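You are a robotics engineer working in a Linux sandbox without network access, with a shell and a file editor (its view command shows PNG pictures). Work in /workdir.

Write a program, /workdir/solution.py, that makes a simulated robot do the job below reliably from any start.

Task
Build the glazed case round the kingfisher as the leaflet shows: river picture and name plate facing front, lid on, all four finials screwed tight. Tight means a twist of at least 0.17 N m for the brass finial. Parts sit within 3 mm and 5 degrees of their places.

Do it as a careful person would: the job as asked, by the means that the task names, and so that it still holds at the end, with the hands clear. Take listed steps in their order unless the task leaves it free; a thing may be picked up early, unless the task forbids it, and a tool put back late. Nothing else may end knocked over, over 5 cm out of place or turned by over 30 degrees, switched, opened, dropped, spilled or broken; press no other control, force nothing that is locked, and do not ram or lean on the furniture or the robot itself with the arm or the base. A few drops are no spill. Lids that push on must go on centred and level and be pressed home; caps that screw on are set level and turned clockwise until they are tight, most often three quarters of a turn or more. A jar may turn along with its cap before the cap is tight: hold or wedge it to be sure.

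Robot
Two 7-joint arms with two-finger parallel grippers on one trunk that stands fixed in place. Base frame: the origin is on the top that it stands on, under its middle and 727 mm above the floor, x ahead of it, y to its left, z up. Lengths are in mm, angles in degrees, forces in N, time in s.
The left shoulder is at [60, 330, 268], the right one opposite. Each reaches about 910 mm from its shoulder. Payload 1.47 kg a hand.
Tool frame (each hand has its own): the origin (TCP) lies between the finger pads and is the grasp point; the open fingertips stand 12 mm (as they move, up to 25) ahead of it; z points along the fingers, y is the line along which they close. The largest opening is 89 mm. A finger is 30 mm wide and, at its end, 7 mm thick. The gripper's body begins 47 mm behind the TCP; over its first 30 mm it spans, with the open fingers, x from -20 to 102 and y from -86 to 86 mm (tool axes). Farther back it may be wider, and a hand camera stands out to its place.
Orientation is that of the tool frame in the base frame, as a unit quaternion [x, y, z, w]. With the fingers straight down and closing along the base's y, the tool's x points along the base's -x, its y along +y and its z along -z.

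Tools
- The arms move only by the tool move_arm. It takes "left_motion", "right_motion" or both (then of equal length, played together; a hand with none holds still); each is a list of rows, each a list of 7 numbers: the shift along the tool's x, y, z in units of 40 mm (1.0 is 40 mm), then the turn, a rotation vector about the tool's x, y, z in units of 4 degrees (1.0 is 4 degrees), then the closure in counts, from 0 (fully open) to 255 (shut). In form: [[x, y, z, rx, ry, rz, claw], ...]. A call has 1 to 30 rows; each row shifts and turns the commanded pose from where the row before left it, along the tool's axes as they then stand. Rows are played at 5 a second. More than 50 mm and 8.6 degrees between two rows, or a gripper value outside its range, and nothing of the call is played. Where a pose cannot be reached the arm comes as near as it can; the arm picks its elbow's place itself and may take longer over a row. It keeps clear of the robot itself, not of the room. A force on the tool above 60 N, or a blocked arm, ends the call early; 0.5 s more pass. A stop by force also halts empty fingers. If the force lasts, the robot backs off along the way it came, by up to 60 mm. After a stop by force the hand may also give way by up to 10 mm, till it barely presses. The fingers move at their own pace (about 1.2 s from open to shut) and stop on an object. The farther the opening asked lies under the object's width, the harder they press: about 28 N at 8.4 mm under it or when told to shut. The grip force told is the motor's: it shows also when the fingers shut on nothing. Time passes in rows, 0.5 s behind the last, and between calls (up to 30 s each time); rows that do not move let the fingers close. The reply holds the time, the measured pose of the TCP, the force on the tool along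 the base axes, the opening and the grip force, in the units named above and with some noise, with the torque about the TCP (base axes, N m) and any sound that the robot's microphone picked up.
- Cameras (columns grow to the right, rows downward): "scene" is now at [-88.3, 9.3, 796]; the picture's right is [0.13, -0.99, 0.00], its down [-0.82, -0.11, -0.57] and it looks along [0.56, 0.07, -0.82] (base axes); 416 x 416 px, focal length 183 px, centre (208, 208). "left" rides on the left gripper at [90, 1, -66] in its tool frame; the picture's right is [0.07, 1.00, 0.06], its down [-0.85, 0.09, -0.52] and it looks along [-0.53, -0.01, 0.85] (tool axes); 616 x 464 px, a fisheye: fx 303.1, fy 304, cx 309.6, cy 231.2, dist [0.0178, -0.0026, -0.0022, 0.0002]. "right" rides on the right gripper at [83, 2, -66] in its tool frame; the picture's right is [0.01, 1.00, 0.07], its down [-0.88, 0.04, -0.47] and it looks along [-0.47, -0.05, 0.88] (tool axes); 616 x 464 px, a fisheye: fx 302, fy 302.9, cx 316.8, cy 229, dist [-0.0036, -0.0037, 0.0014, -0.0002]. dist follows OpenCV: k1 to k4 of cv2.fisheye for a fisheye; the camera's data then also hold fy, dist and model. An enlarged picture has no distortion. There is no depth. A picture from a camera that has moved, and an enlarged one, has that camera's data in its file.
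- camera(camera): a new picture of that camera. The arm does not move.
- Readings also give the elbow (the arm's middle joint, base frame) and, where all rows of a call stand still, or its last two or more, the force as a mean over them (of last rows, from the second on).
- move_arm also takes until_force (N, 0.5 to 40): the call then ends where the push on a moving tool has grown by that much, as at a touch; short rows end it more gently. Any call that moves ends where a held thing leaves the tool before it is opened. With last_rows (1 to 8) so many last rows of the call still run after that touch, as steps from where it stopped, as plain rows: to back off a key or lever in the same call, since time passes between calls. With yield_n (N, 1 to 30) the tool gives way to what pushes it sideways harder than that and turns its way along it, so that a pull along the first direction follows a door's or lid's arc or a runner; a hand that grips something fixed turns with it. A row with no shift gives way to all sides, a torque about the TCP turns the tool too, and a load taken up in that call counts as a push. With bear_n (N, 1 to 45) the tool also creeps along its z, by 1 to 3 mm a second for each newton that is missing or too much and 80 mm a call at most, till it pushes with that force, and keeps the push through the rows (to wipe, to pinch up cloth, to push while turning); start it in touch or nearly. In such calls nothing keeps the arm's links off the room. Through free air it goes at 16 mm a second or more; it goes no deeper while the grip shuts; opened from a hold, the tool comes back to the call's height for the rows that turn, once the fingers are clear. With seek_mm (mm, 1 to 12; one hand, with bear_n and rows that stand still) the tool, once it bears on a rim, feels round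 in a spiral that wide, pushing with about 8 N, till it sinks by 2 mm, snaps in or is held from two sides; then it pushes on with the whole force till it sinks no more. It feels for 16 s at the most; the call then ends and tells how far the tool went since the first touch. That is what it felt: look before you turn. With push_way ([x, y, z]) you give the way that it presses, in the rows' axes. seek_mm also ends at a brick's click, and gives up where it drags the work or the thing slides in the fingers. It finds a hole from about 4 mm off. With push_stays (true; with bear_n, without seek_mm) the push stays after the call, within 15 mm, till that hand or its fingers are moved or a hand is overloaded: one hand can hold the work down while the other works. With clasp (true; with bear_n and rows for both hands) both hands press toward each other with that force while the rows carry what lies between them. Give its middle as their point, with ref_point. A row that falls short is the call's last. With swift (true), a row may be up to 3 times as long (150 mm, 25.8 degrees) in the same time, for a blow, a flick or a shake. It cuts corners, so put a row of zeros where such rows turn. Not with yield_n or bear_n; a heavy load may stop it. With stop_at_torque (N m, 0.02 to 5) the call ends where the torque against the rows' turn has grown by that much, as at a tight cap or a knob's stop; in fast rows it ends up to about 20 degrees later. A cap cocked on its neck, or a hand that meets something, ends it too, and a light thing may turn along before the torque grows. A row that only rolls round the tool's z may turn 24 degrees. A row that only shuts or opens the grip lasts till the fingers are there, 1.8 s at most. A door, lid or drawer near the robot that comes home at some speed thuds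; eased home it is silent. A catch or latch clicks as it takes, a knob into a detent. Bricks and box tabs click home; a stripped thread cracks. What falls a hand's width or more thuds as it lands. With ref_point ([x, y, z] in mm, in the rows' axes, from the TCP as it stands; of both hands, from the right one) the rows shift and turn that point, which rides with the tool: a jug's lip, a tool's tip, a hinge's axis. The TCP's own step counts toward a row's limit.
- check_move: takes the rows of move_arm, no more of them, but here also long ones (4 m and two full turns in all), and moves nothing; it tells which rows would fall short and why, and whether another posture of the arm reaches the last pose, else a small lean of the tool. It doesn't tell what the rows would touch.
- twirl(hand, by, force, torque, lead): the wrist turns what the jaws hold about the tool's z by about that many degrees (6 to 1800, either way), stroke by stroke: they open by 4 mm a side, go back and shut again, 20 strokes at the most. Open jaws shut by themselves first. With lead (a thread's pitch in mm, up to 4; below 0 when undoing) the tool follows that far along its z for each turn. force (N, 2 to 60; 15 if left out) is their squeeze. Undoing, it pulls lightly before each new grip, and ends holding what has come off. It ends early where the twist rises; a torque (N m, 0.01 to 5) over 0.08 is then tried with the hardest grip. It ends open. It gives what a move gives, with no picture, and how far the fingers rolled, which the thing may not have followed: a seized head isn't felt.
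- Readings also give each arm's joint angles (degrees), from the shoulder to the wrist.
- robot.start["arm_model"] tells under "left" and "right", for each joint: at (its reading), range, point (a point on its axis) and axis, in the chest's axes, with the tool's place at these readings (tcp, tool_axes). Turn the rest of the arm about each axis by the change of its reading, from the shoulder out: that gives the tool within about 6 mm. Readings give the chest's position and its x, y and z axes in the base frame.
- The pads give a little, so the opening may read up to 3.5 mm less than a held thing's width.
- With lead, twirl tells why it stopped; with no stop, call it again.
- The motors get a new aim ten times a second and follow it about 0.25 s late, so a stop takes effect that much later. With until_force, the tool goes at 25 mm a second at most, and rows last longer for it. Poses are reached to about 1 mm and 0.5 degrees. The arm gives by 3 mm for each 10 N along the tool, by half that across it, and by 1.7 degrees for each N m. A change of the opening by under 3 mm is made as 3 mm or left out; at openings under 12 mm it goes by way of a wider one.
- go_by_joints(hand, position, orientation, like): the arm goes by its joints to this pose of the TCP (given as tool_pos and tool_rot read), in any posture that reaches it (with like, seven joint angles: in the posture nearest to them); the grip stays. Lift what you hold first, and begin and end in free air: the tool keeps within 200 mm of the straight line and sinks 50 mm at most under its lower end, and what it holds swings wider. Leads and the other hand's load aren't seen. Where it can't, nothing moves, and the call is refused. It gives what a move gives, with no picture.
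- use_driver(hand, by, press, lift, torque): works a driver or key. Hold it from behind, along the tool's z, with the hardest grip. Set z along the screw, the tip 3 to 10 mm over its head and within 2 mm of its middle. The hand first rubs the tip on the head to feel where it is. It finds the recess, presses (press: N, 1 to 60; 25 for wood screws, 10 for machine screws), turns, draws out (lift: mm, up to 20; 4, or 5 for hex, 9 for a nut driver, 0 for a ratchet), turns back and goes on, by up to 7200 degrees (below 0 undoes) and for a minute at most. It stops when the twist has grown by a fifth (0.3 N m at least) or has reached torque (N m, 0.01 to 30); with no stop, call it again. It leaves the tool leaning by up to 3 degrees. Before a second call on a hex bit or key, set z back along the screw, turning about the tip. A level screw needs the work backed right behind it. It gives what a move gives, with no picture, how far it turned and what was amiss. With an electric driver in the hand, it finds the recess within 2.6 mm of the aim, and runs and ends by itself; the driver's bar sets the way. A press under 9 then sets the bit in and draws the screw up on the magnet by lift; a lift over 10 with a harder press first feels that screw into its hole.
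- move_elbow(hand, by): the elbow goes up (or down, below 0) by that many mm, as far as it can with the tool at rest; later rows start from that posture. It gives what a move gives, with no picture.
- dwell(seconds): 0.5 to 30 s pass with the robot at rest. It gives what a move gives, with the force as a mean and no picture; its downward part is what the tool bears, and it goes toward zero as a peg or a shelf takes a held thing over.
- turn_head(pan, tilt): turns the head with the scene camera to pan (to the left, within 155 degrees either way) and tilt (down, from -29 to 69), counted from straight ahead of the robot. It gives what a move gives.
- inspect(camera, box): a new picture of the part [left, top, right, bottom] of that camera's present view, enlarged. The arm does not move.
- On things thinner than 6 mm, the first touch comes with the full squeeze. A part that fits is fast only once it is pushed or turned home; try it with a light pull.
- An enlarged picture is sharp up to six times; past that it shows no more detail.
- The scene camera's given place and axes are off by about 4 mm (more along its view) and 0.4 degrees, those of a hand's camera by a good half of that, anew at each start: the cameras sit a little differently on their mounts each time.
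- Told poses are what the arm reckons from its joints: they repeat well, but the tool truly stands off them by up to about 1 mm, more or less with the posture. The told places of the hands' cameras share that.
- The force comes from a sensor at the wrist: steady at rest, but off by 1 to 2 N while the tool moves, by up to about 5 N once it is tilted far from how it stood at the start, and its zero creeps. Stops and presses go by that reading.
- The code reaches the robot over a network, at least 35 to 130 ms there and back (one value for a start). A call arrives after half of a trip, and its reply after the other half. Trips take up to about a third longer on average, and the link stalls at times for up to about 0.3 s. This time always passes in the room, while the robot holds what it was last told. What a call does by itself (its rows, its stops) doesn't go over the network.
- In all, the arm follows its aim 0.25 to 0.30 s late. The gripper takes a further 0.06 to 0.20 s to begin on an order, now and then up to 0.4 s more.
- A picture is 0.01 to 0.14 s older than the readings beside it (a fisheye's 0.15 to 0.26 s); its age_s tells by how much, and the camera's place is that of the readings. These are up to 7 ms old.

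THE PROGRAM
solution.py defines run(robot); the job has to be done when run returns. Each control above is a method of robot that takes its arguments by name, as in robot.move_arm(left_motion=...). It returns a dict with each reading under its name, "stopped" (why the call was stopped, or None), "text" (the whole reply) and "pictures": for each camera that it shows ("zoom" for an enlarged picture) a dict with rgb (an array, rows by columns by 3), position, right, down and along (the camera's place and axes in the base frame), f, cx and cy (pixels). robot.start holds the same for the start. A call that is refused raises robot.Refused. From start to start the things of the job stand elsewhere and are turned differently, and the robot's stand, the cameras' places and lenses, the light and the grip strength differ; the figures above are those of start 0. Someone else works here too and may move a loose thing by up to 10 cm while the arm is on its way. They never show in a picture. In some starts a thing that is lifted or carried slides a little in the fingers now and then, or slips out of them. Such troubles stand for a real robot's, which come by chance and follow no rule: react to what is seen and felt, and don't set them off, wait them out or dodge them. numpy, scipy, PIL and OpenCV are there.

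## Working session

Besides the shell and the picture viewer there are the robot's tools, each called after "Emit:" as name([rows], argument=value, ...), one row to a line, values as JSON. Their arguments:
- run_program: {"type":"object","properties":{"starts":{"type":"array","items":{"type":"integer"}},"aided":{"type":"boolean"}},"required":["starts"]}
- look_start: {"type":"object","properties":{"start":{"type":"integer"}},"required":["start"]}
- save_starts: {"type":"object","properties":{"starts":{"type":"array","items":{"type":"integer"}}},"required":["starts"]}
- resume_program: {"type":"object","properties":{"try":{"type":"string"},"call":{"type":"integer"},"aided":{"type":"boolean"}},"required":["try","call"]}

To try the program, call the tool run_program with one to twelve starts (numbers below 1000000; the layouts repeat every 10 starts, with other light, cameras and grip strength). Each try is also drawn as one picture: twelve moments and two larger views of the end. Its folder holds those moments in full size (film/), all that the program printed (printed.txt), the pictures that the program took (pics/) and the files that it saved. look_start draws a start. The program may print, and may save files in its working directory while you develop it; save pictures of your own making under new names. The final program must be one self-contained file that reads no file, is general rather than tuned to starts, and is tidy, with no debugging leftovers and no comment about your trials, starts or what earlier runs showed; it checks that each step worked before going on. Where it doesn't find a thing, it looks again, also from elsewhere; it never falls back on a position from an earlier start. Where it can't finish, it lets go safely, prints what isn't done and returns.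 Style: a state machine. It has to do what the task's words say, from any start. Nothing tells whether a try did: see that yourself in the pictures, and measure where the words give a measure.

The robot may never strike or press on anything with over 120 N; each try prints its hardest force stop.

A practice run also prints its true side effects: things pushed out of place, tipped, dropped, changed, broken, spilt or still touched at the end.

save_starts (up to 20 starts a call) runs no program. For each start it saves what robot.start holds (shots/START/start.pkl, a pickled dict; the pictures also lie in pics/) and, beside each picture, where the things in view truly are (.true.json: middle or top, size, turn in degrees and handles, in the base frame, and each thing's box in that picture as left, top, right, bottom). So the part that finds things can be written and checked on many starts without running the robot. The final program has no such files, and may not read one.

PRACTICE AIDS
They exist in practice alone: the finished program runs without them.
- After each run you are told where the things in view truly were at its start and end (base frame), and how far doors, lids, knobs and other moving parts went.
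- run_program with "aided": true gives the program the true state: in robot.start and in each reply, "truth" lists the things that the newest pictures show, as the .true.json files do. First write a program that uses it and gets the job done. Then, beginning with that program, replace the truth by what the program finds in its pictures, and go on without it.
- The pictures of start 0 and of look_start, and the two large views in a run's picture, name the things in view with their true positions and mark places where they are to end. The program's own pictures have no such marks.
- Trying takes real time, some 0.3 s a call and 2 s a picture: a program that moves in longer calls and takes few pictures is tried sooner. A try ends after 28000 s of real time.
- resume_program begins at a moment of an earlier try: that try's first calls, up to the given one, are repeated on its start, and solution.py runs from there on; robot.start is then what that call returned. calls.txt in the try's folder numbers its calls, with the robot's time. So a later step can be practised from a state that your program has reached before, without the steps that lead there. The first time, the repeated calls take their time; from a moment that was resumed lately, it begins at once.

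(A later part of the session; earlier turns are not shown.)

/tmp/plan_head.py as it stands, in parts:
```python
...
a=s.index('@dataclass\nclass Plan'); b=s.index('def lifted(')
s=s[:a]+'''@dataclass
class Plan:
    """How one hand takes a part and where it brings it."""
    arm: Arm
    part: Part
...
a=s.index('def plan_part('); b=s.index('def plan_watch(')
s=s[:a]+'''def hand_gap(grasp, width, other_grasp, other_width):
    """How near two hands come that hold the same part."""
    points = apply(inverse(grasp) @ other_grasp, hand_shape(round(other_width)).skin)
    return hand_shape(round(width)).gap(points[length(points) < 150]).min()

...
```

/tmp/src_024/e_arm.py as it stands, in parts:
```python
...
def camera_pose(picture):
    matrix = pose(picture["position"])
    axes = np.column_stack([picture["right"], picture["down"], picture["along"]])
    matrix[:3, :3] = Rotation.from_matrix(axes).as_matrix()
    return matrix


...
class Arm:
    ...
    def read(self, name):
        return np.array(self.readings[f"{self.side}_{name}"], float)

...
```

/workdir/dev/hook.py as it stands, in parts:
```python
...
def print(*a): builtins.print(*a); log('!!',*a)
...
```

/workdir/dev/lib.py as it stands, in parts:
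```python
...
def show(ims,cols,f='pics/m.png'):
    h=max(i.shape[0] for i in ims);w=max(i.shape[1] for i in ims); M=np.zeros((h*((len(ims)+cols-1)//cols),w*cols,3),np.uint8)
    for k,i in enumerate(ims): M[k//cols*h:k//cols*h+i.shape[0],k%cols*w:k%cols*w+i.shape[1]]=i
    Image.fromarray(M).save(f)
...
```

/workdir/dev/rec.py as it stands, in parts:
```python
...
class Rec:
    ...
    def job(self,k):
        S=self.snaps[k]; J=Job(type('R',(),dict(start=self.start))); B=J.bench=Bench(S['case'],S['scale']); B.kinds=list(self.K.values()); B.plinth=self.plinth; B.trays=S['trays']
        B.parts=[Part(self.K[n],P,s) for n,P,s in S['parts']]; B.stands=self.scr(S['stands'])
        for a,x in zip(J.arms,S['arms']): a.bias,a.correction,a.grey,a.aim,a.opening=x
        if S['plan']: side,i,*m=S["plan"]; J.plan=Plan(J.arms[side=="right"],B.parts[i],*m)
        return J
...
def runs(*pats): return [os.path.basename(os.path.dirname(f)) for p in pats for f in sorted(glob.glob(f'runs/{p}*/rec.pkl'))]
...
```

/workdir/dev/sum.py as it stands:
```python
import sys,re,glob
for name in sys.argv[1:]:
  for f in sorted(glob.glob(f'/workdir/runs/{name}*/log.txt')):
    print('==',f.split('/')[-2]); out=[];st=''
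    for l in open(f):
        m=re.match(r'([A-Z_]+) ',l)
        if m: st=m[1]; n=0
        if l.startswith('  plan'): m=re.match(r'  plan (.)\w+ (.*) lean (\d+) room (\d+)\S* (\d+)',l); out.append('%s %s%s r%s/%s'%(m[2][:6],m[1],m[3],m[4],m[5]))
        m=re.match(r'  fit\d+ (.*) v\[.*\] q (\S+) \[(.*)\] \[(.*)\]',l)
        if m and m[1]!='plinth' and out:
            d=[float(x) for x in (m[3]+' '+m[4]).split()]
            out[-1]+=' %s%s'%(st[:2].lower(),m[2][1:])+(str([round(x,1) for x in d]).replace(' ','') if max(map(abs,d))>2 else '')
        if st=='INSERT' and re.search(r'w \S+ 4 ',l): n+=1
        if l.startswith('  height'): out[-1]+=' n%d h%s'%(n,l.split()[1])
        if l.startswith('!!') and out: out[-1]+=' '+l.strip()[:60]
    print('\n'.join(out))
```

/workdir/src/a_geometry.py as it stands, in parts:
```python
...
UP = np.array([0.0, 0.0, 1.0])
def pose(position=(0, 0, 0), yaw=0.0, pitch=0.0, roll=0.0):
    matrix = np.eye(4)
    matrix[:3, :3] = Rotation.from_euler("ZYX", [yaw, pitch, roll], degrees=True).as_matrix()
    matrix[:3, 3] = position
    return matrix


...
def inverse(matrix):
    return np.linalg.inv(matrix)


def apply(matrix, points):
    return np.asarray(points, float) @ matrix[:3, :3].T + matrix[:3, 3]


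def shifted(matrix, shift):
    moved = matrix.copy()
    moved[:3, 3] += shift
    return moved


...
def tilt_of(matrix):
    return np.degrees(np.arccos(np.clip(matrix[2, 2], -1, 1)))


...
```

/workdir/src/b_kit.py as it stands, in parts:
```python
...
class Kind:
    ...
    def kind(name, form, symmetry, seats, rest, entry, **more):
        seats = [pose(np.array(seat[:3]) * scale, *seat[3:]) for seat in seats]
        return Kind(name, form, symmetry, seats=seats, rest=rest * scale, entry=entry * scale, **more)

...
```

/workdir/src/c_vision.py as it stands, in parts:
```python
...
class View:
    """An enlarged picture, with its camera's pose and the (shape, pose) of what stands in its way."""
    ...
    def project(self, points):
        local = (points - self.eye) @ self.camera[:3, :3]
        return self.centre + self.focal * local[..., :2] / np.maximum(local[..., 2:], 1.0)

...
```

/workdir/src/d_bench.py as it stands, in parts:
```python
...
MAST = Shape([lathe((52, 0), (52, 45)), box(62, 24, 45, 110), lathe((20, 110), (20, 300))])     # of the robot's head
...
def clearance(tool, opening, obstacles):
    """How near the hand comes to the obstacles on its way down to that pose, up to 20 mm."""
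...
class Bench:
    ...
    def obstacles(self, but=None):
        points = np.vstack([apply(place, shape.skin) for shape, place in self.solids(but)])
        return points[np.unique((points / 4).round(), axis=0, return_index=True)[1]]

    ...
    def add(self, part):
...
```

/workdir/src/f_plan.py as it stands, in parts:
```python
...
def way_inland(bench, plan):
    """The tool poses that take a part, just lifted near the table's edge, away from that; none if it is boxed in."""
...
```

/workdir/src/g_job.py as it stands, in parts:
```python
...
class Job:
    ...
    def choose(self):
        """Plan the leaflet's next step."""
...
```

```bash
cd /workdir && cat > dev/plan_test.py <<'E'
exec(open('dev/rec.py').read())
for n in runs(*sys.argv[1:]):
    R=Rec(n); J=R.job(0); B=J.bench; ps=B.parts; B.parts=[]; B.stands=[(MAST,pose())]; o=[]; t0=time.time()
    for p in ps: B.add(p)
    while True:
        try:
            if J.choose()!=J.approach: break
        except Setback as e: o.append('FAIL %s'%e); break
        p=J.plan; a=p.arm; a.aim=shifted(p.home@p.grasp,25*UP); w=way_inland(B,p)
        o.append('%s %s%.0f %.0f'%(p.part.kind.name[:3],a.side[0],180-tilt_of(p.grasp),clearance(p.home@p.grasp,p.opening,B.obstacles(p.part)))+(' RESCUE' if p.rescue else '')+(' y%.0f>%s'%(y,'%.0f'%apply(inverse(B.case)@w[1]@inverse(p.grasp),UP)[1] if w else '-') if (y:=(inverse(B.case)@p.home)[1,3])<-40 else ''))
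        p.part.seat=p.seat; p.part.place=B.case@p.seat
    print(n[9:],'%.0fs'%(time.time()-t0),', '.join(o),flush=True)
E
(timeout 570 python dev/plan_test.py 022_start42 024_start46 025_start4 > /tmp/r1.txt 2>&1 & timeout 570 python dev/plan_test.py 025_start5 025_start65 > /tmp/r2.txt 2>&1; wait); cat /tmp/r1.txt /tmp/r2.txt
```

```text
42 8s nam r0 20 y-69>-, peb l12 20 y-64>37, FAIL no reed tuft is to be seen
46 91s nam r36 14 y-69>-, peb l12 16 y-64>37, ree l24 19 y-64>37, kin l12 20 y-65>37, pil r0 14, pil r0 20, pil r0 20 y-69>37, pil r0 20 y-66>37, bac r0 16, wid r0 20, nar r12 20, nar r24 20, lid l0 20, fin l0 20, fin l0 20, fin l0 16, fin l12 13
40 123s nam r0 20 y-70>-, peb l12 17 y-65>37, ree l24 19 y-65>37, kin l12 20 y-66>37, pil l0 12, pil l0 17, pil r0 10 y-43>37, pil r0 20 y-54>37, bac r0 20, wid r0 17, nar l0 20, nar r0 20, lid l0 20, fin l0 20, fin l0 20, fin l0 20, fin l0 20
41 101s nam r36 20 y-73>-, peb l12 14 y-67>38, ree l24 20 y-67>38, kin l12 20 y-67>38, pil r0 17, pil r0 20, pil r0 18 y-57>38, pil r0 20 y-44>38, bac r0 20, wid r0 17, nar r12 20, nar r12 20, lid l0 20, fin l0 20, fin l0 20, fin l0 13, fin l12 18
43 79s nam r36 17 y-72>-, peb l12 14 y-67>38, ree l24 20 y-67>38, kin l12 20 y-67>38, pil r0 13, pil r0 20, pil r0 18 y-62>38, pil r0 20 y-62>38, bac r0 17, wid r0 20, nar r12 20, nar r12 20, lid l0 20, fin l0 20, fin l12 19, fin l0 15, fin l0 20
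49 92s nam r0 14 y-70>-, peb l12 19 y-65>37, ree l24 20 y-65>37, kin l12 20 y-65>37, pil l0 20, pil l0 18 y-56>-, pil r12 20, pil r0 20 y-59>37, bac r12 20, wid l0 20, nar l0 20, nar r0 20, lid l0 20, fin l0 20, fin l0 20, fin l0 20, fin l12 12
57 107s nam r36 20 y-70>-, peb l12 20 y-65>37, ree l24 20 y-65>37, kin l12 20 y-65>37, pil r0 13, pil r0 20, pil r12 14 y-56>37, pil r0 20 y-65>37, bac r0 16, wid r0 20, nar r12 20, nar l0 20, lid l0 20, fin l0 20, fin l0 15, fin l0 16, fin l0 20
58 105s nam l0 17 y-69>-, peb l12 19 y-64>37, ree l24 19 y-64>37, kin l12 20 y-65>37, pil r0 16, pil r0 20 y-55>37, pil r0 20 y-63>-, pil r0 20, bac r0 15, wid r0 20, nar r12 20, nar r12 20, lid l0 20, fin l0 20, fin l0 17, fin l0 20, fin l12 14
65 103s nam r36 20 y-70>-, peb l12 19 y-65>37, ree l24 20 y-65>37, kin l12 20 y-65>37, pil r12 14, pil r0 15 y-42>-, pil r0 20, pil r0 20 y-72>37, bac r0 15, wid r0 20, nar l0 20, nar l0 20, lid l0 20, fin l0 20, fin l0 20, fin l0 11, fin l0 17
```

Emit:
run_program(starts=[43,58,61,40], aided=true)

```text
start 43: the simulator could not run this start; take another

start 58: the simulator could not run this start; take another

start 61: the program ran to its end; ended at 1434 s after 1706 calls; force stops 0; side effects: none; picture: runs/026_start61/film.png
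truly, at the start (base frame, mm): case plinth middle [451.0, -5.0, 92.0], turned 37.0 degrees; grooved pillar middle [331.0, -140.0, 67.0], turned 130.0 degrees; grooved pillar middle [302.0, -178.0, 67.0], turned -144.0 degrees; grooved pillar middle [291.0, -109.0, 67.0], turned 124.0 degrees; grooved pillar middle [248.0, -163.0, 67.0], turned -15.0 degrees; painted backdrop middle [159.0, -14.0, 69.0], turned 37.0 degrees; narrow pane middle [114.0, -137.0, 69.0], turned 37.0 degrees; narrow pane middle [160.0, -198.0, 69.0], turned 37.0 degrees; wide pane middle [232.0, -48.0, 69.0], turned 37.0 degrees; kingfisher middle [629.0, 54.0, 66.0], turned 37.0 degrees; reed tuft middle [701.0, 109.0, 56.0], turned -52.0 degrees; river pebble middle [755.0, 149.0, 22.0], turned -162.0 degrees; kingfisher name plate middle [214.0, -263.0, 21.0], turned -145.0 degrees; case lid middle [579.0, 256.0, 26.0], turned 37.0 degrees; brass finial middle [584.0, 98.0, 16.0], turned -129.0 degrees; brass finial middle [611.0, 125.0, 16.0], turned -34.0 degrees
truly, at the end (base frame, mm): case plinth middle [451.0, -5.0, 92.0], turned 37.0 degrees; grooved pillar middle [352.0, -7.0, 99.0], turned -142.0 degrees; grooved pillar middle [411.0, -87.0, 99.0], turned -144.0 degrees; grooved pillar middle [482.0, 90.0, 104.0], turned -1.0 degrees; grooved pillar middle [541.0, 12.0, 104.0], turned 67.0 degrees; painted backdrop middle [136.0, 69.0, 1.0], turned 26.0 degrees; narrow pane middle [71.0, -93.0, 16.0], turned 40.0 degrees; narrow pane middle [382.0, -47.0, 101.0], turned 126.0 degrees; wide pane middle [477.0, -40.0, 101.0], turned 35.0 degrees; kingfisher middle [445.0, 0.0, 85.0], turned 37.0 degrees; reed tuft middle [476.0, 49.0, 78.0], turned 59.0 degrees; river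 pebble middle [422.0, -32.0, 45.0], turned 43.0 degrees; kingfisher name plate middle [491.0, -57.0, 44.0], turned 37.0 degrees; case lid middle [578.0, 255.0, 26.0], turned 37.0 degrees; brass finial middle [584.0, 98.0, 16.0], turned -129.0 degrees; brass finial middle [611.0, 125.0, 16.0], turned -34.0 degrees
carry: DROP backdrop 0.47 #486
choose: no hand can take the backdrop to its place
choose: no hand can take the backdrop to its place
choose: no hand can take the backdrop to its place
Not done: backdrop x 1, wide pane x 1, narrow pane x 2, lid x 1, finial x 4
carry: DROP wide pane 0.65 #946
carry: DROP narrow pane 0.96 #1181
present: go_by_joints was refused: it found no way there; nothing moved
press: the lid sticks 3 mm over its seat
press: the lid sticks 3 mm over its seat
press: the lid sticks 3 mm over its seat
press: the lid sticks 3 mm over its seat
Not done: lid x 1, finial x 4
sim 1434 real 2589

start 40: the simulator could not run this start; take another
```

```bash
cd /workdir && ls runs | tail -4; python dev/sum.py 026 | cut -c1-330; cat > /tmp/a.py <<'E'
exec(open('dev/rec.py').read())
R=Rec('026_start61'); C=R.snaps[0]['case']
for c,t in R.truth:
    if c>440 and (t['name']=='grooved pillar' or 'pane' in t['name'] or 'back' in t['name']): print(c,t['name'][:9],np.round(apply(inverse(C),t['centre'])).astype(int),t['tilt'],int((t['yaw']-37+90)%180-90),end='; ')
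E
python /tmp/a.py; awk '/DROP wide/,/DROP narrow/' runs/026_start61/log.txt | cut -c1-170 | head -90
```

```text
026_start40
026_start43
026_start58
026_start61
== 026_start40
name p r0 r20/9 ap.95 ap.96 al.78[1.9,0.8,-1.4,-0.1,-4.8,-0.1] al.87 n0 h0.7 ve.90
pebble l12 r17/17 ap.86 ap.92 al.81 al.91 n0 h0.3 ve.78
reed t l24 r18/11 ap.94 ap.94 al.70 al.81 n0 h-0.3 ve.76
kingfi l12 r20/14 ap.87 ap.86 al.67 al.71 n0 h-0.3 ve.78
pillar l0 r11/13 ap.91 ap.92 al.82 al.80 n0 h-0.9 ve.73
pillar l0 r16/13 ap.86 ap.87 !! carry: the part slipped out of the fingers
pillar l0 r16/13 ap.86 ap.87 al.84 al.81 n0 h-0.1 ve.79
pillar r0 r11/13 ap.92 ap.93 al.86 al.86 n0 h-0.4 ve.84
pillar r0 r20/13 ap.89 ap.87 al.86 al.87 n0 h-0.5 ve.86
backdr r0 r20/15 ap.97 ap.96 !! carry: DROP backdrop 0.94 #627 !! choose: no hand can take the backdrop to its place !! choose: no hand can take the backdrop to its place !! choose: no hand can take the backdrop to its place !! Not done: backdrop x 1, wide pane x 1, narrow pane x 2, l
wide p r0 r20/16 ap.97 ap.94 !! carry: DROP wide pane 0.34 #1090
wide p l135 r20/16 ap.69[-2.6,-4.7,0.1,-2.1,-1.0,-3.2] !! approach: stopped in row 4 (left hand): the force on the  !! choose: no wide pane is to be seen !! choose: no wide pane is to be seen !! Not done: wide pane x 1, narrow pane x 2, lid x 1, finial
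narrow l0 r20/20 ap.93 ap.99 !! carry: DROP narrow pane 0.92 #1562
narrow l0 r20/20 ap.99 ap.92 al.66 al.63 n0 h0.5 ve.65
narrow l89 r16/20 ap.94 ap.96 !! lift: stopped in row 4 (left hand): the held thing left t
narrow l0 r6/20 ap.92 ap.86 al.66 al.65 n0 h0.5 ve.83
lid l0 r20/20 ap.96 ap.87
== 026_start43
name p r36 r16/6 ap.97 ap.00 al.83[1.4,-0.2,-1.4,0.0,-2.3,-0.1] al.85 n0 h-0.5 ve.94
pebble l12 r13/18 ap.93 ap.94 al.80[-1.1,-0.5,3.7,0.4,0.9,0.0] al.89 n0 h-0.8 ve.89
reed t l24 r20/12 ap.89 ap.94 !! carry: the part slipped out of the fingers
reed t l97 r3/16 ap.77 ap.96 ha.70 ha.73 al.87 al.89 n0 h-0.1 ve.79
kingfi l12 r20/16 ap.92 ap.90 al.68 al.70 n0 h-0.6 ve.79[0.2,-1.1,-0.5,0.6,-0.3,3.6]
pillar r0 r12/13 ap.90 ap.89 al.85 al.86 n0 h-0.7 ve.86
pillar r0 r20/13 ap.95 ap.91 al.88[-0.4,0.1,2.1,0.0,0.2,-0.2] al.89 n0 h-1.0 ve.86
pillar r0 r20/13 ap.92 ap.89 al.87 al.86 n0 h-0.8 ve.86
pillar r0 r20/13 ap.94 ap.91 al.77 al.77 n0 h-0.7 ve.85
backdr r0 r17/17 ap.95[0.2,3.0,-0.0,-1.1,-0.0,-0.0] ap.97 !! carry: DROP backdrop 0.58 #695
backdr l45 r20/18 ap.78 ap.80 pr.71[1.5,0.5,2.0,-0.1,5.8,0.1] ha.82 ha.76 al.59 al.62 n0 h0.2 ve.78
wide p r0 r20/16 ap.99 ap.98 !! carry: DROP wide pane 0.44 #921 !! choose: no hand can take the wide pane to its place !! choose: no hand can take the wide pane to its place !! choose: no hand can take the wide pane to its place !! Not done: wide pane x 1, narrow pane x 2, lid x 1, finial
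narrow l0 r20/20 ap.96 !! approach: the arm fell short
narrow r12 r20/18 ap.95 ap.89[2.7,-0.3,0.0,0.2,-0.0,0.1] al.65[-3.0,0.7,0.2,0.1,-0.0,-0.5] al.72 n0 h0.3 ve.86
narrow r12 r20/18 ap.96 ap.90 !! carry: DROP narrow pane 0.49 #1578
narrow l90 r8/20 ap.99 ap.96 pr.82 ha.74[2.7,-0.4,-0.4,0.1,0.1,-0.0] ha.78 al.75[0.7,-0.0,2.6,-0.0,-0.1,-0.2] al.70 n0 h0.5 ve.81
lid l0 r20/20 ap.97 ap.93 al.74 al.77 n0 h0.2 ve.76
finial l0 r20/15
== 026_start58
name p l0 r15/6 ap.97 ap.00 al.74 al.82 n0 h0.3 ve.85
pebble l12 r16/16 ap.89 ap.94 al.81 al.90 n0 h-0.4 ve.91
reed t l24 r20/11 ap.92 ap.95 al.79 al.85 n0 h-0.2 ve.79
kingfi l12 r20/14 ap.91 ap.91 al.67 al.71 n0 h-0.6 ve.80
pillar r0 r16/13 ap.93 ap.92 al.87 al.88 n0 h-0.8 ve.85
pillar r0 r20/13 ap.90 ap.89 al.88 al.89 n0 h-0.7 ve.87
pillar r0 r20/13 ap.90 ap.89 al.87 al.88 n0 h-1.0 ve.87
pillar r0 r20/13 ap.91 ap.88 al.87 al.87 n0 h-0.9 ve.86
backdr r0 r15/15 ap.98 ap.98 !! carry: DROP backdrop 0.70 #466 !! choose: no hand can take the backdrop to its place !! choose: no hand can take the backdrop to its place !! choose: no hand can take the backdrop to its place !! Not done: backdrop x 1, wide pane x 1, narrow pane x 2, l
wide p r0 r20/15 ap.98 ap.96 !! carry: DROP wide pane 0.98 #930
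wide p l90 r20/15 ap.58 ap.42[-4.0,4.8,-0.2,1.4,2.2,1.5] !! pick: the hand met something on its way to the wide pane !! choose: no hand can take the wide pane to its place !! choose: no hand can take the wide pane to its place !! Not done: wide pane x 1, narrow pane x 2, lid x 1, finial
narrow r12 r20/17 ap.95 ap.91 !! carry: DROP narrow pane 0.59 #1405
narrow r12 r20/17 ap.92 ap.86[2.3,-0.1,0.1,-0.1,-0.0,-0.3] al.75[-2.6,0.7,0.8,-0.1,-0.2,-0.1] al.78 n0 h-0.1 ve.96
narrow l90 r20/20 ap.99 ap.97 pr.74[1.4,1.7,-3.2,0.1,-20.4,-1.3] ha.84 ha.84 al.78 al.77 n0 h-0.3 ve.89
lid l0 r20/20 ap.97 ap.92 al.79 al.77 n0 h0.2 ve.72
finial l0 r20/15 ap.95 ap.91 al.65 al.62 n1 h5.2 ve.68
finial l0 r17/15 ap.94 ap.96 !! carry: DROP finial 1.11 #1749
finial l0 r20/15
== 026_start61
name p r36 r20/6 ap.95 ap.99 al.81[1.5,-0.5,-0.8,-1.3,-4.1,-0.9] al.82 n0 h-0.6 ve.93
pebble l12 r14/18 ap.93 ap.95 al.81 al.89[-2.2,-0.3,0.7,-0.2,-0.1,-0.0] n0 h-0.4 ve.84
reed t l24 r20/12 ap.93 ap.95 al.76 al.82 n0 h-0.1 ve.81
kingfi l12 r20/16 ap.88 ap.88 al.70 al.67 n0 h-0.3 ve.76
pillar r0 r16/13 ap.92 ap.90 al.82 al.81 n0 h-1.1 ve.82
pillar r0 r20/13 ap.89 ap.85 al.86 al.86 n0 h-0.5 ve.84
pillar r0 r17/13 ap.92 ap.90 al.85 al.85 n0 h-1.1 ve.83
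pillar r0 r20/13 ap.89 ap.88 al.82 al.83 n0 h-1.1 ve.84
backdr r0 r20/16 ap.95 ap.96 !! carry: DROP backdrop 0.47 #486 !! choose: no hand can take the backdrop to its place !! choose: no hand can take the backdrop to its place !! choose: no hand can take the backdrop to its place !! Not done: backdrop x 1, wide pane x 1, narrow pane x 2, l
wide p r0 r20/17 ap.98[0.8,-0.0,-0.0,2.6,0.1,-0.0] ap.79 !! carry: DROP wide pane 0.65 #946
wide p l90 r0/17 ap.93 ap.75 pr.68[0.2,-1.4,3.8,0.5,1.4,-0.2] ha.76 ha.77 al.79 al.68 n0 h-0.5 ve.71
narrow r12 r20/18 ap.94 ap.88 !! carry: DROP narrow pane 0.96 #1181
narrow r12 r20/18 ap.91 ap.87[2.5,0.4,0.0,-0.2,-0.0,-0.3] al.66[-2.2,-0.3,1.7,-0.1,0.1,-0.1] al.69 n0 h-0.4 ve.93
narrow l103 r15/20 ap.97 ap.86 !! present: go_by_joints was refused: it found no way there;
narrow l0 r3/20 ap.97 ap.99 al.71 al.71 n0 h-0.1 ve.88
lid l0 r20/20 ap.92 ap.95 al.72 al.69 pr.70 pr.70 !! press: the lid sticks 3 mm over its seat al.75 al.67 pr.65 pr.70 !! press: the lid sticks 3 mm over its seat al.71 al.69 pr.71 pr.71 !! press: the lid sticks 3 mm over its seat al.72 al.67 pr.70 pr.68 !! press: the lid sticks 3 mm over its seat !! Not done: lid x 1, finial x 4
442 grooved p [-177  -45   64] 0 -87; 442 wide pane [-201   89   66] 4 0; 443 grooved p [-177  -44   89] 0 -87; 444 grooved p [-177  -44  111] 0 -87; 445 grooved p [-176   38  112] 0 -87; 446 grooved p [-177   37  270] 0 -87; 447 grooved p [-80  50 270] 0 0; 448 grooved p [-81  49 270] 0 0; 455 grooved p [-80  50 265] 0 0; 460 grooved p [-81  49 247] 0 0; 462 grooved p [-81  49 229] 0 0; 462 wide pane [-200   90   66] 4 0; 463 grooved p [-80  50  96] 0 0; 463 painted b [-239  161   66] 4 0; 463 narrow pa [-349   89   66] 4 0; 463 narrow pa [-349   13   66] 4 0; 482 narrow pa [-349   90   66] 4 0; 483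 painted b [-239  162   92] 3 0; 484 painted b [-239  163  174] 3 0; 485 painted b [-208  240   -2] 94 -11; 943 wide pane [-200   93   91] 1 0; 944 wide pane [-200   93  206] 1 0; 945 wide pane [-198  178   22] 103 -4; 946 wide pane [-198  179   21] 109 -3; 1110 wide pane [-198  181   21] 109 -4; 1111 wide pane [-199  177   33] 109 -1; 1112 wide pane [-179  162  278] 108 16; 1113 wide pane [ 33 145 259] 89 21; 1114 wide pane [ 33 144 259] 89 21; 1116 wide pane [ 33 143 259] 89 21; 1118 wide pane [ 34 144 259] 89 21; 1122 wide pane [ 34 144 276] 89 21; 1123 wide pane [ -9 123 289] 134 24; 1124 wide pane [ -9 124 289] 134 24; 1130 wide pane [-10 124 289] 134 23; 1137 wide pane [ -9 124 288] 134 23; 1140 wide pane [ 18  61 279] 157 13; 1141 wide pane [ -1 -51 267] 180 0; 1142 wide pane [ -2 -50 267] 180 0; 1143 wide pane [ -2 -50 266] 180 0; 1148 wide pane [  1 -50 246] 180 0; 1149 wide pane [  1 -50 245] 180 0; 1153 wide pane [  1 -50 227] 180 0; 1155 wide pane [  1 -50 209] 180 0; 1156 wide pane [  1 -50  98] 180 0; 1178 narrow pa [-348   91   91] 4 0; 1178 narrow pa [-349   13   66] 4 0; 1179 narrow pa [-348   91  259] 4 0; 1180 narrow pa [-357  149   13] 103 3; 1340 narrow pa [-349   15   91] 4 0; 1341 narrow pa [-349   15  267] 4 0; 1342 narrow pa [ 82  -3 267] 0 -90; 1349 narrow pa [ 81  -1 246] 0 -90; 1350 narrow pa [ 81  -1 245] 0 -90; 1354 narrow pa [ 82   0 227] 0 -90; 1356 narrow pa [ 82   0 209] 0 -90; 1357 grooved p [ 82 -50  96] 0 1; 1357 narrow pa [82  0 98] 0 -90; 1375 narrow pa [-358  150   13] 103 3; 1376 narrow pa [-358  150   37] 103 3; 1377 narrow pa [-357  151  325] 103 3; 1378 narrow pa [ 17 125 252] 96 -66; 1380 narrow pa [ 17 124 252] 96 -66; 1384 narrow pa [ 17 126 272] 96 -66; 1385 narrow pa [ 17 125 272] 96 -66; 1386 narrow pa [ 17 124 278] 96 -66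; 1387 narrow pa [-358  151  275] 103 3; 1388 narrow pa [-358  150   72] 103 3; 1552 grooved p [83 50 96] 1 0; 1552 grooved p [ 83 -50  96] 1 0; 1552 narrow pa [82  0 98] 1 -90; 1552 wide pane [  0 -50  98] 180 0; 1553 grooved p [ 82  50 115] 1 0; 1553 grooved p [ 82 -50 115] 1 0; 1553 narrow pa [ 82   0 123] 2 -90; 1554 grooved p [ 81  49 101] 0 -39; 1554 grooved p [ 82 -48 101] 0 30; 1554 narrow pa [ 79   1 267] 4 -90; 1554 wide pane [  0 -52  98] 180 -2; 1555 narrow pa [-80   0 267] 0 -90; 1562 narrow pa [-80   0 245] 0 89; 1567 narrow pa [-80   0 227] 0 89; 1569 narrow pa [-80   0 209] 0 89; 1570 narrow pa [-80   0  98] 0 89; 1634 grooved p [ 81  50 101] 0 -39; 1661 grooved p [ 82  50 101] 0 -39; 1693 grooved p [ 81  49 101] 0 -38; 1698 grooved p [-80 -50  96] 0 -1; 1698 grooved p [ 83 -49 101] 0 30; !! carry: DROP wide pane 0.65 #946
RECOVER wide pane #946 t 803 real 1399
    #947 r move P [-202.1   94.8  283.8] F [0. 1. 0.] w 8.0  
WAKE  #947 t 804 real 1399
    #948 r move P [-201.9   94.5  316.8] F [-0.2  1.1 -0.3] w 8.0  
SURVEY  #949 t 808 real 1402
   [('lid', 258, 125, 8, 0), ('nar', -350, 85, 5, 4), ('nar', -350, 8, 5, 4), ('fin', 285, -9, 0, 0), ('fin', 205, 1, 0, 1), ('fin', 339, 1, 0, 0), ('fin', 167, -4, 0, 1)
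CHOOSE  #1096 t 878 real 1560
  plan left wide pane lean 90 room 0.0 17.8 [  0.  -49.7  35.7] RELAY
APPROACH wide pane #1096 t 878 real 1563
    #1097 l move P [217.8 385.8 374.6] F [-0.1  0.4  0.5] w 22.8  
  fit119 wide pane v[162] q 0.93 [-0.2 -0.8  0.1] [-0.3 -0.5 -0.4]
    #1101 l move P [-81.4 166.8  82.5] F [-0.5  0.7 -0.1] w 22.8  
  fit120 wide pane v[163] q 0.75 [ 0.4  1.2 -0.4] [-0.   0.1  0.1]
    #1104 l move P [-82.  166.2  81.9] F [-0.6  0.3  0.2] w 22.8  
PICK wide pane #1104 t 900 real 1581
    #1105 l move P [-120.3  180.    33. ] F [-0.5  0.1  0.1] w 22.8 6 
    #1106 l move P [-119.9  178.6   33.3] F [-0.4  0.   0.1] w 22.8  
    #1107 l move P [-119.8  178.7   33.3] F [-0.6  0.3  0. ] w 22.8  
    #1108 l move P [-120.8  179.3   33. ] F [-0.5  0.   0.3] w 22.8  
    #1109 l move P [-119.2  179.5   33.1] F [-0.3  0.2  0. ] w 22.8  
    #1110 l move P [-118.9  179.7   33.9] F [-0.6  1.4  3.6] w 12.8  
LIFT wide pane #1110 t 907 real 1589
    #1111 l move P [-119.5  179.9   57.6] F [-0.9  1.8  1.3] w 9.6  
PRESENT wide pane #1111 t 909 real 1593
    #1112 l move P [-119.2  179.8  340.1] F [-0.2  0.2 -0.8] w 2.8  
  fit121 wide pane v[164, 165] q 0.68 [ 0.2 -1.4  3.8] [ 0.5  1.4 -0.2]
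HAND_OVER wide pane #1119 t 919 real 1612
    #1122 l move P [ 91.3 167.9 339.3] F [-0.6  0.2 -0.8] w 2.8  
    #1124 r move P [-308.2 -319.4  374.8] F [-0.1  1.1 -0.5] w 14.8  
  fit122 wide pane v[166, 167] q 0.76 [-0.   0.3 -1.9] [-0.1 -0.1  0.1]
    #1130 r move P [-79.3  93.8 364. ] F [-0.5  0.6 -0.4] w 14.8 6 
  fit123 wide pane v[168, 169] q 0.77 [-0.   0.1 -0.1] [ 0.1  0.  -0.1]
    #1134 r move P [-69.1  97.8 354.4] F [-0.7  0.5 -0.1] w 14.8 6 
    #1135 r move P [-46.1 107.8 329.8] F [-0.3  0.6  0. ] w 14.8 6 
    #1136 r move P [-46.3 108.1 329.6] F [-0.9  1.   0. ] w 2.8  
    #1137 l move P [ 47.3 149.  351.7] F [-0.7  0.2 -0.2] w 22.8  
    #1138 l move P [119.1 180.1 428.6] F [-0.9  0.1 -0.2] w 22.8  
CARRY wide pane #1139 t 948 real 1657
ALIGN wide pane #1142 t 954 real 1666
  fit124 plinth v[170, 171, 172] q 0.71 [ 0.3 -0.  -0.1] [ 0.1 -0.   0. ]
  fit125 plinth v[170] q 0.70 [-0.  -0.2  0.2] [0.  0.  0.1]
  fit126 plinth v[171, 172] q 0.77 [ 0.  -0.2 -0.1] [ 0.1 -0.1 -0. ]
  fit127 wide pane v[170, 171, 172] q 0.79 [-1.8 -0.1  1.1] [ 0.   0.1 -0.1]
    #1148 r move P [  2.1 -50.1 303.8] F [-0.3  1.  -1.2] w 2.8  
  fit128 plinth v[173, 174, 175] q 0.71 [-0.1 -0.   0. ] [ 0.1 -0.   0.1]
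  fit129 plinth v[173] q 0.74 [-0.  -0.3  0.5] [-0.   0.   0.1]
  fit130 plinth v[174, 175] q 0.78 [ 0.1 -0.2 -0.1] [ 0.1 -0.1 -0. ]
  fit131 wide pane v[173, 174, 175] q 0.68 [-0.  -0.3  0.8] [ 0.1 -0.1  0.1]
    #1153 r move P [  2.1 -50.2 284.2] F [-0.7  0.7 -0.8] w 2.8 6 
INSERT wide pane #1153 t 961 real 1683
    #1154 r move P [  2.1 -50.2 284.5] F [-0.7  1.  -0.9] w 2.8  
    #1155 r move P [  2.2 -50.  266.8] F [-0.3  1.  -0.9] w 2.8 4 
PRESS wide pane #1155 t 964 real 1687
    #1156 r move P [  2.5 -50.  155.2] F [0.2 1.  2.5] w 2.8 6 
  height -0.5
RELEASE wide pane #1156 t 969 real 1702
    #1157 r move P [  1.6 -50.  152.8] F [-0.2  1.3 -0.4] w 14.8  
    #1158 r move P [  1.8 -50.2 173.2] F [-0.3  0.7 -0.3] w 14.8  
    #1159 r move P [  1.6 -50.7 289.3] F [-0.5  1.  -0.6] w 14.8  
VERIFY wide pane #1159 t 973 real 1709
  fit132 plinth v[176, 177, 178] q 0.75 [ 0.1 -0.  -0. ] [ 0.1 -0.1 -0. ]
  fit133 plinth v[176] q 0.81 [-0.1 -0.3  0.5] [-0.1  0.   0.1]
  fit134 plinth v[177, 178] q 0.83 [ 0.  -0.2 -0.1] [ 0.2 -0.1 -0. ]
  fit135 wide pane v[176, 177, 178] q 0.71 [-0.  -0.   0.9] [ 0.3 -0.6 -0.2]
CHOOSE  #1163 t 974 real 1713
  plan right narrow pane lean 12 room 20.0 18.5 [81.2 -0.  35.7] 
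APPROACH narrow pane #1163 t 974 real 1713
  fit136 narrow pane v[179] q 0.94 [ 0.1  0.7 -0. ] [-0.5  0.   0.3]
    #1168 r move P [-350.8   95.8  168.2] F [ 0.3  0.7 -0.3] w 14.8  
  fit137 narrow pane v[180] q 0.88 [ 1.8 -0.1  0. ] [-0.1 -0.  -0.2]
    #1171 r move P [-349.1   95.9  167.5] F [ 0.4  0.9 -0.4] w 14.8  
PICK narrow pane #1171 t 984 real 1723
    #1172 r move P [-349.3   92.8  125.3] F [0.2 1.  0. ] w 14.8 6 
    #1173 r move P [-348.6   93.6  125.5] F [-0.2  0.9 -0.6] w 14.8  
    #1174 r move P [-348.6   93.5  125.5] F [-0.4  1.1 -0.5] w 14.8  
    #1175 r move P [-349.5   92.7  125.3] F [-0.2  0.7  0. ] w 14.8  
    #1176 r move P [-349.5   92.7  125.3] F [-0.1  0.9 -0.2] w 14.8  
    #1177 r move P [-349.5   92.9  125.2] F [-0.4  1.2 -0.1] w 2.8  
LIFT narrow pane #1177 t 991 real 1731
    #1178 r move P [-349.    94.8  150.2] F [ 0.2  1.3 -0.7] w 2.8  
    #1179 r move P [-349.1   94.7  318.5] F [-0.2  0.9 -0.8] w 2.8  
    #1180 r move P [-348.8   94.9  318.5] F [ 0.   0.7 -0.3] w 8.0  heard: thud
!! carry: DROP narrow pane 0.96 #1181
```

```bash
cd /workdir && for s in 40 43 58 61; do ls -la --time-style=full-iso runs/026_start$s | head -8 | cut -c24-; grep -E "^[A-Z_]+ " runs/026_start$s/log.txt | tail -1; done; free -g; df -h /workdir /tmp | cat; du -sh runs; grep -n -A3 -E "^SURVEY  #13" runs/026_start61/log.txt | cut -c1-300; grep -B6 -A3 "approach: stopped" runs/026_start40/log.txt | cut -c1-330;  grep -B8 -A3 "lift: stopped" runs/026_start40/log.txt | cut -c1-300; grep -B4 -A1 "fell short" runs/026_start43/log.txt | cut -c1-300
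```

```text
nt   4096 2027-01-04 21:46:18.901740795 +0000 .
nt   4096 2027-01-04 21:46:36.061741616 +0000 ..
nt 106496 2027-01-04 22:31:24.853956681 +0000 .link
nt  36392 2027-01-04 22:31:24.849870157 +0000 log.txt
nt  90112 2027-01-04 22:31:18.330211259 +0000 pics
nt    783 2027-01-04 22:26:31.712292986 +0000 printed.txt
nt 104681 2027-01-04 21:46:18.209052311 +0000 solution.py
CARRY lid #1959 t 1481 real 2706

nt   4096 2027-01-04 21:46:21.521740921 +0000 .
nt   4096 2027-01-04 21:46:36.061741616 +0000 ..
nt 102400 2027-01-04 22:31:17.213254965 +0000 .link
nt  44505 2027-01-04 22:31:17.205869791 +0000 log.txt
nt  69632 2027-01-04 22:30:53.052709683 +0000 pics
nt    388 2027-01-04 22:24:31.639679634 +0000 printed.txt
nt 104681 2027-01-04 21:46:20.926334070 +0000 solution.py
APPROACH finial #1833 t 1571 real 2696

nt   4096 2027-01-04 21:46:36.709741647 +0000 .
nt   4096 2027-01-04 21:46:36.061741616 +0000 ..
nt 106496 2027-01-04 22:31:20.493619813 +0000 .link
nt  40469 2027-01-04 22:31:20.489869948 +0000 log.txt
nt  81920 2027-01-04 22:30:36.186630531 +0000 pics
nt    580 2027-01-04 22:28:11.021860891 +0000 printed.txt
nt 104681 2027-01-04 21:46:36.068865505 +0000 solution.py
APPROACH finial #1898 t 1554 real 2684

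nt     4096 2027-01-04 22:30:12.361866691 +0000 .
nt     4096 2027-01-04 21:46:36.061741616 +0000 ..
nt    36013 1970-01-01 00:00:00.000000000 +0000 calls.txt
nt     4096 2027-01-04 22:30:12.217866685 +0000 film
nt  1436205 1970-01-01 00:00:00.000000000 +0000 film.png
nt    45806 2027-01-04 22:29:29.437864639 +0000 log.txt
nt    69632 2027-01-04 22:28:53.977105467 +0000 pics
WAKE lid #1704 t 1430 real 2585
               total        used        free      shared  buff/cache   available
Mem:               3           0           3           0           0           3
Swap:              0           0           0
Filesystem      Size  Used Avail Use% Mounted on
/dev/vda        252G   15G   67G  19% /
/dev/vda        252G   15G   67G  19% /
14G	runs
572:SURVEY  #1392 t 1177 real 2063
573-   [('lid', 258, 125, 8, 0), ('fin', 285, -9, 0, 0), ('fin', 205, 1, 0, 1), ('fin', 339, 1, 0, 0), ('fin', 167, -4, 0, 1), ('bac', -221, 179, 2, 94), ('nar', 71, 0, 36, 5)]
574-CHOOSE  #1539 t 1253 real 2231
575-  plan left narrow pane lean 0 room 3.9 20.0 [-81.2   0.   35.7] 
CHOOSE  #1240 t 971 real 1740
  plan left wide pane lean 135 room 20.0 16.6 [ -0.  -48.5  34.8] RELAY
APPROACH wide pane #1240 t 971 real 1745
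    #1241 l move P [271.7 325.2 376.6] F [0.7 0.6 0.8] w 10.6  
  fit118 wide pane v[176] q 0.69 [-2.6 -4.7  0.1] [-2.1 -1.  -3.2]
    #1245 l move P [177.7 350.9 258.5] F [-2.1  0.3 -0.3] w 10.6  stopped in row 4 (left hand): the force on the tool passed its limit at 100 N (the readings are from after the stop); the commanded pose is now the measured one
!! approach: stopped in row 4 (left hand): the force on the tool passed its limit at 100 N (the readings are from after the stop); the commanded pose is now the measured one
RECOVER wide pane #1245 t 989 real 1758
    #1246 l move P [176.8 350.3 278.2] F [0.4 0.6 0.8] w 10.6  
WAKE  #1246 t 990 real 1759
  fit136 narrow pane v[227] q 0.96 [-0.1 -1.5  0.7] [-0.2  0.   0.1]
    #1756 l move P [-343.7  127.9   43.5] F [0.8 0.6 0.7] w 88.5  
PICK narrow pane #1756 t 1326 real 2403
    #1757 l move P [-344.6  127.6   13.9] F [0.7 0.4 0.9] w 88.5 6 
    #1758 l move P [-343.5  128.2   13.6] F [0.7 0.4 0.8] w 88.5  
    #1759 l move P [-343.3  127.6   14.5] F [0.8 0.1 3.1] w 82.8  
LIFT narrow pane #1759 t 1330 real 2410
    #1760 l move P [-343.5  128.2   35.4] F [0.7 0.2 0.9] w 56.2  stopped in row 4 (left hand): the held thing left the tool; the commanded pose is now the measured one
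!! lift: stopped in row 4 (left hand): the held thing left the tool; the commanded pose is now the measured one
RECOVER narrow pane #1760 t 1331 real 2413
    #1761 l move P [-343.5  128.3   54.6] F [0.8 0.5 0.9] w 0.0  
WAKE  #1761 t 1333 real 2414
APPROACH narrow pane #1367 t 1173 real 2011
    #1368 l move P [216.2 358.1 378.6] F [-0.8 -0.7 -0.3] w 14.7  
  fit137 narrow pane v[197] q 0.96 [0.8 0.5 0. ] [ 0.2  0.1 -0.1]
    #1372 l move P [-349.3   98.7  286.6] F [-1.  -0.3 -0.2] w 14.7  
!! approach: the arm fell short
RECOVER narrow pane #1372 t 1179 real 2017
```

```bash
cd /workdir && for s in 40 43 58 61; do echo $s; grep -E "^   \[" runs/026_start$s/log.txt | grep -oE "\('(bac|wid)'[^)]*\)" | uniq | awk '!s[$0]++' | tr '\n' ' '; echo; done; grep -B12 -A2 "pick: the hand met" runs/026_start58/log.txt | cut -c1-160; cat > /tmp/a.py <<'E'
exec(open('dev/rec.py').read())
ims=[]
for n in runs('025','024_start46','022_start42'):
    R=Rec(n); C=R.snaps[0]['case']
    if not ims: print({t['name'] for c,t in R.truth})
    p=R.start['pictures']['scene']; v=View(p,camera_pose(p)); im=cv2.resize(np.uint8(p['rgb']),None,fx=4,fy=4,interpolation=cv2.INTER_CUBIC)
    Q=np.array([(20,235,-8),(420,235,-8),(420,400,200),(20,400,200)])
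    cv2.polylines(im,[np.int32((v.project(apply(C,Q))+.5)*4)],True,(255,0,0),2)
    c=(v.project(apply(C,np.array([220,280,60.])))+.5)*4; ims.append(cv2.resize(cv2.getRectSubPix(im,(640,640),tuple(map(float,c))),(380,380),interpolation=cv2.INTER_AREA))
show(ims,5,'/tmp/o.png')
E
python /tmp/a.py
```

```text
40
('bac', -233, 154, 4, 2) ('wid', -196, 83, 4, 3) ('bac', -233, 154, 4, 3) ('wid', -196, 83, 4, 4) ('wid', -196, 84, 4, 4) ('bac', -220, 169, 2, 94) ('wid', -196, 83, 5, 4) ('bac', -220, 169, 3, 95) ('bac', -220, 170, 3, 95) ('wid', 56, 280, 53, 89) ('bac', -219, 171, 3, 95) ('bac', -219, 171, 2, 95) 
43
('bac', -201, 87, 4, 2) ('wid', -239, 158, 5, 3) ('wid', -239, 159, 5, 3) ('bac', -199, 87, 23, 40) ('wid', -240, 158, 4, 5) ('wid', -228, 311, -7, 86) ('wid', -229, 310, -7, 86) ('wid', -228, 310, -7, 86) ('wid', -229, 311, -7, 86) ('wid', -228, 311, -8, 86) 
58
('bac', -194, 83, 4, 2) ('wid', -231, 152, 4, 3) ('bac', -135, 177, 1, 90) ('wid', -231, 152, 5, 4) ('bac', -135, 177, 2, 90) ('wid', -231, 152, 4, 4) ('bac', -134, 177, 2, 90) ('wid', 99, 287, 55, 90) ('bac', -134, 177, 3, 90) ('wid', -162, 300, -4, 86) ('wid', -161, 300, -4, 86) ('bac', -135, 178, 3, 90) ('wid', -161, 300, -5, 86) ('bac', -134, 178, 3, 90) 
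61
('bac', -239, 158, 4, 2) ('wid', -202, 86, 5, 3) ('wid', -201, 86, 5, 4) ('bac', -220, 178, 3, 94) ('wid', -202, 85, 4, 4) ('bac', -221, 179, 2, 94) ('bac', -220, 180, 3, 94) ('bac', -221, 179, 3, 94) ('wid', -196, 237, 0, 70) ('bac', -221, 180, 3, 94) 
SURVEY  #932 t 812 real 1362
   [('lid', 249, 120, 7, 0), ('nar', -337, 83, 4, 4), ('nar', -337, 9, 4, 4), ('fin', 272, -5, 0, 1), ('fin', 321, -5, 0, 0), ('fin', 226, 17, 0, 1), ('fin', 15
CHOOSE  #1079 t 885 real 1511
  plan left wide pane lean 90 room 20.0 15.6 [  0.  -47.9  34.5] RELAY
APPROACH wide pane #1079 t 885 real 1516
    #1080 l move P [267.  341.1 375.6] F [-0.1  0.4  0.7] w 16.3  
  fit116 wide pane v[162] q 0.58 [ 0.5 -0.7 -0. ] [ 0.  0. -0.]
    #1084 l move P [160.8 314.2 159.6] F [ 1.1 -1.1  4.1] w 16.3  
  fit117 wide pane v[163] q 0.42 [-4.   4.8 -0.2] [1.4 2.2 1.5]
    #1087 l move P [161.7 314.  159.9] F [-0.2  0.3  0.6] w 16.3  
PICK wide pane #1087 t 905 real 1533
    #1088 l move P [162.9 313.9 147.6] F [-0.5  0.5  0.8] w 16.3 6 stopped in row 2 (left hand): touch
!! pick: the hand met something on its way to the wide pane
RECOVER wide pane #1088 t 906 real 1534
    #1089 l move P [162.3 314.5 168.4] F [-0.1  0.3  0.6] w 16.3  
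{'case plinth', 'painted backdrop', 'grooved pillar', 'river pebble', 'case lid', 'wide pane', 'kingfisher', 'narrow pane', 'reed tuft', 'kingfisher name plate', 'brass finial'}
```

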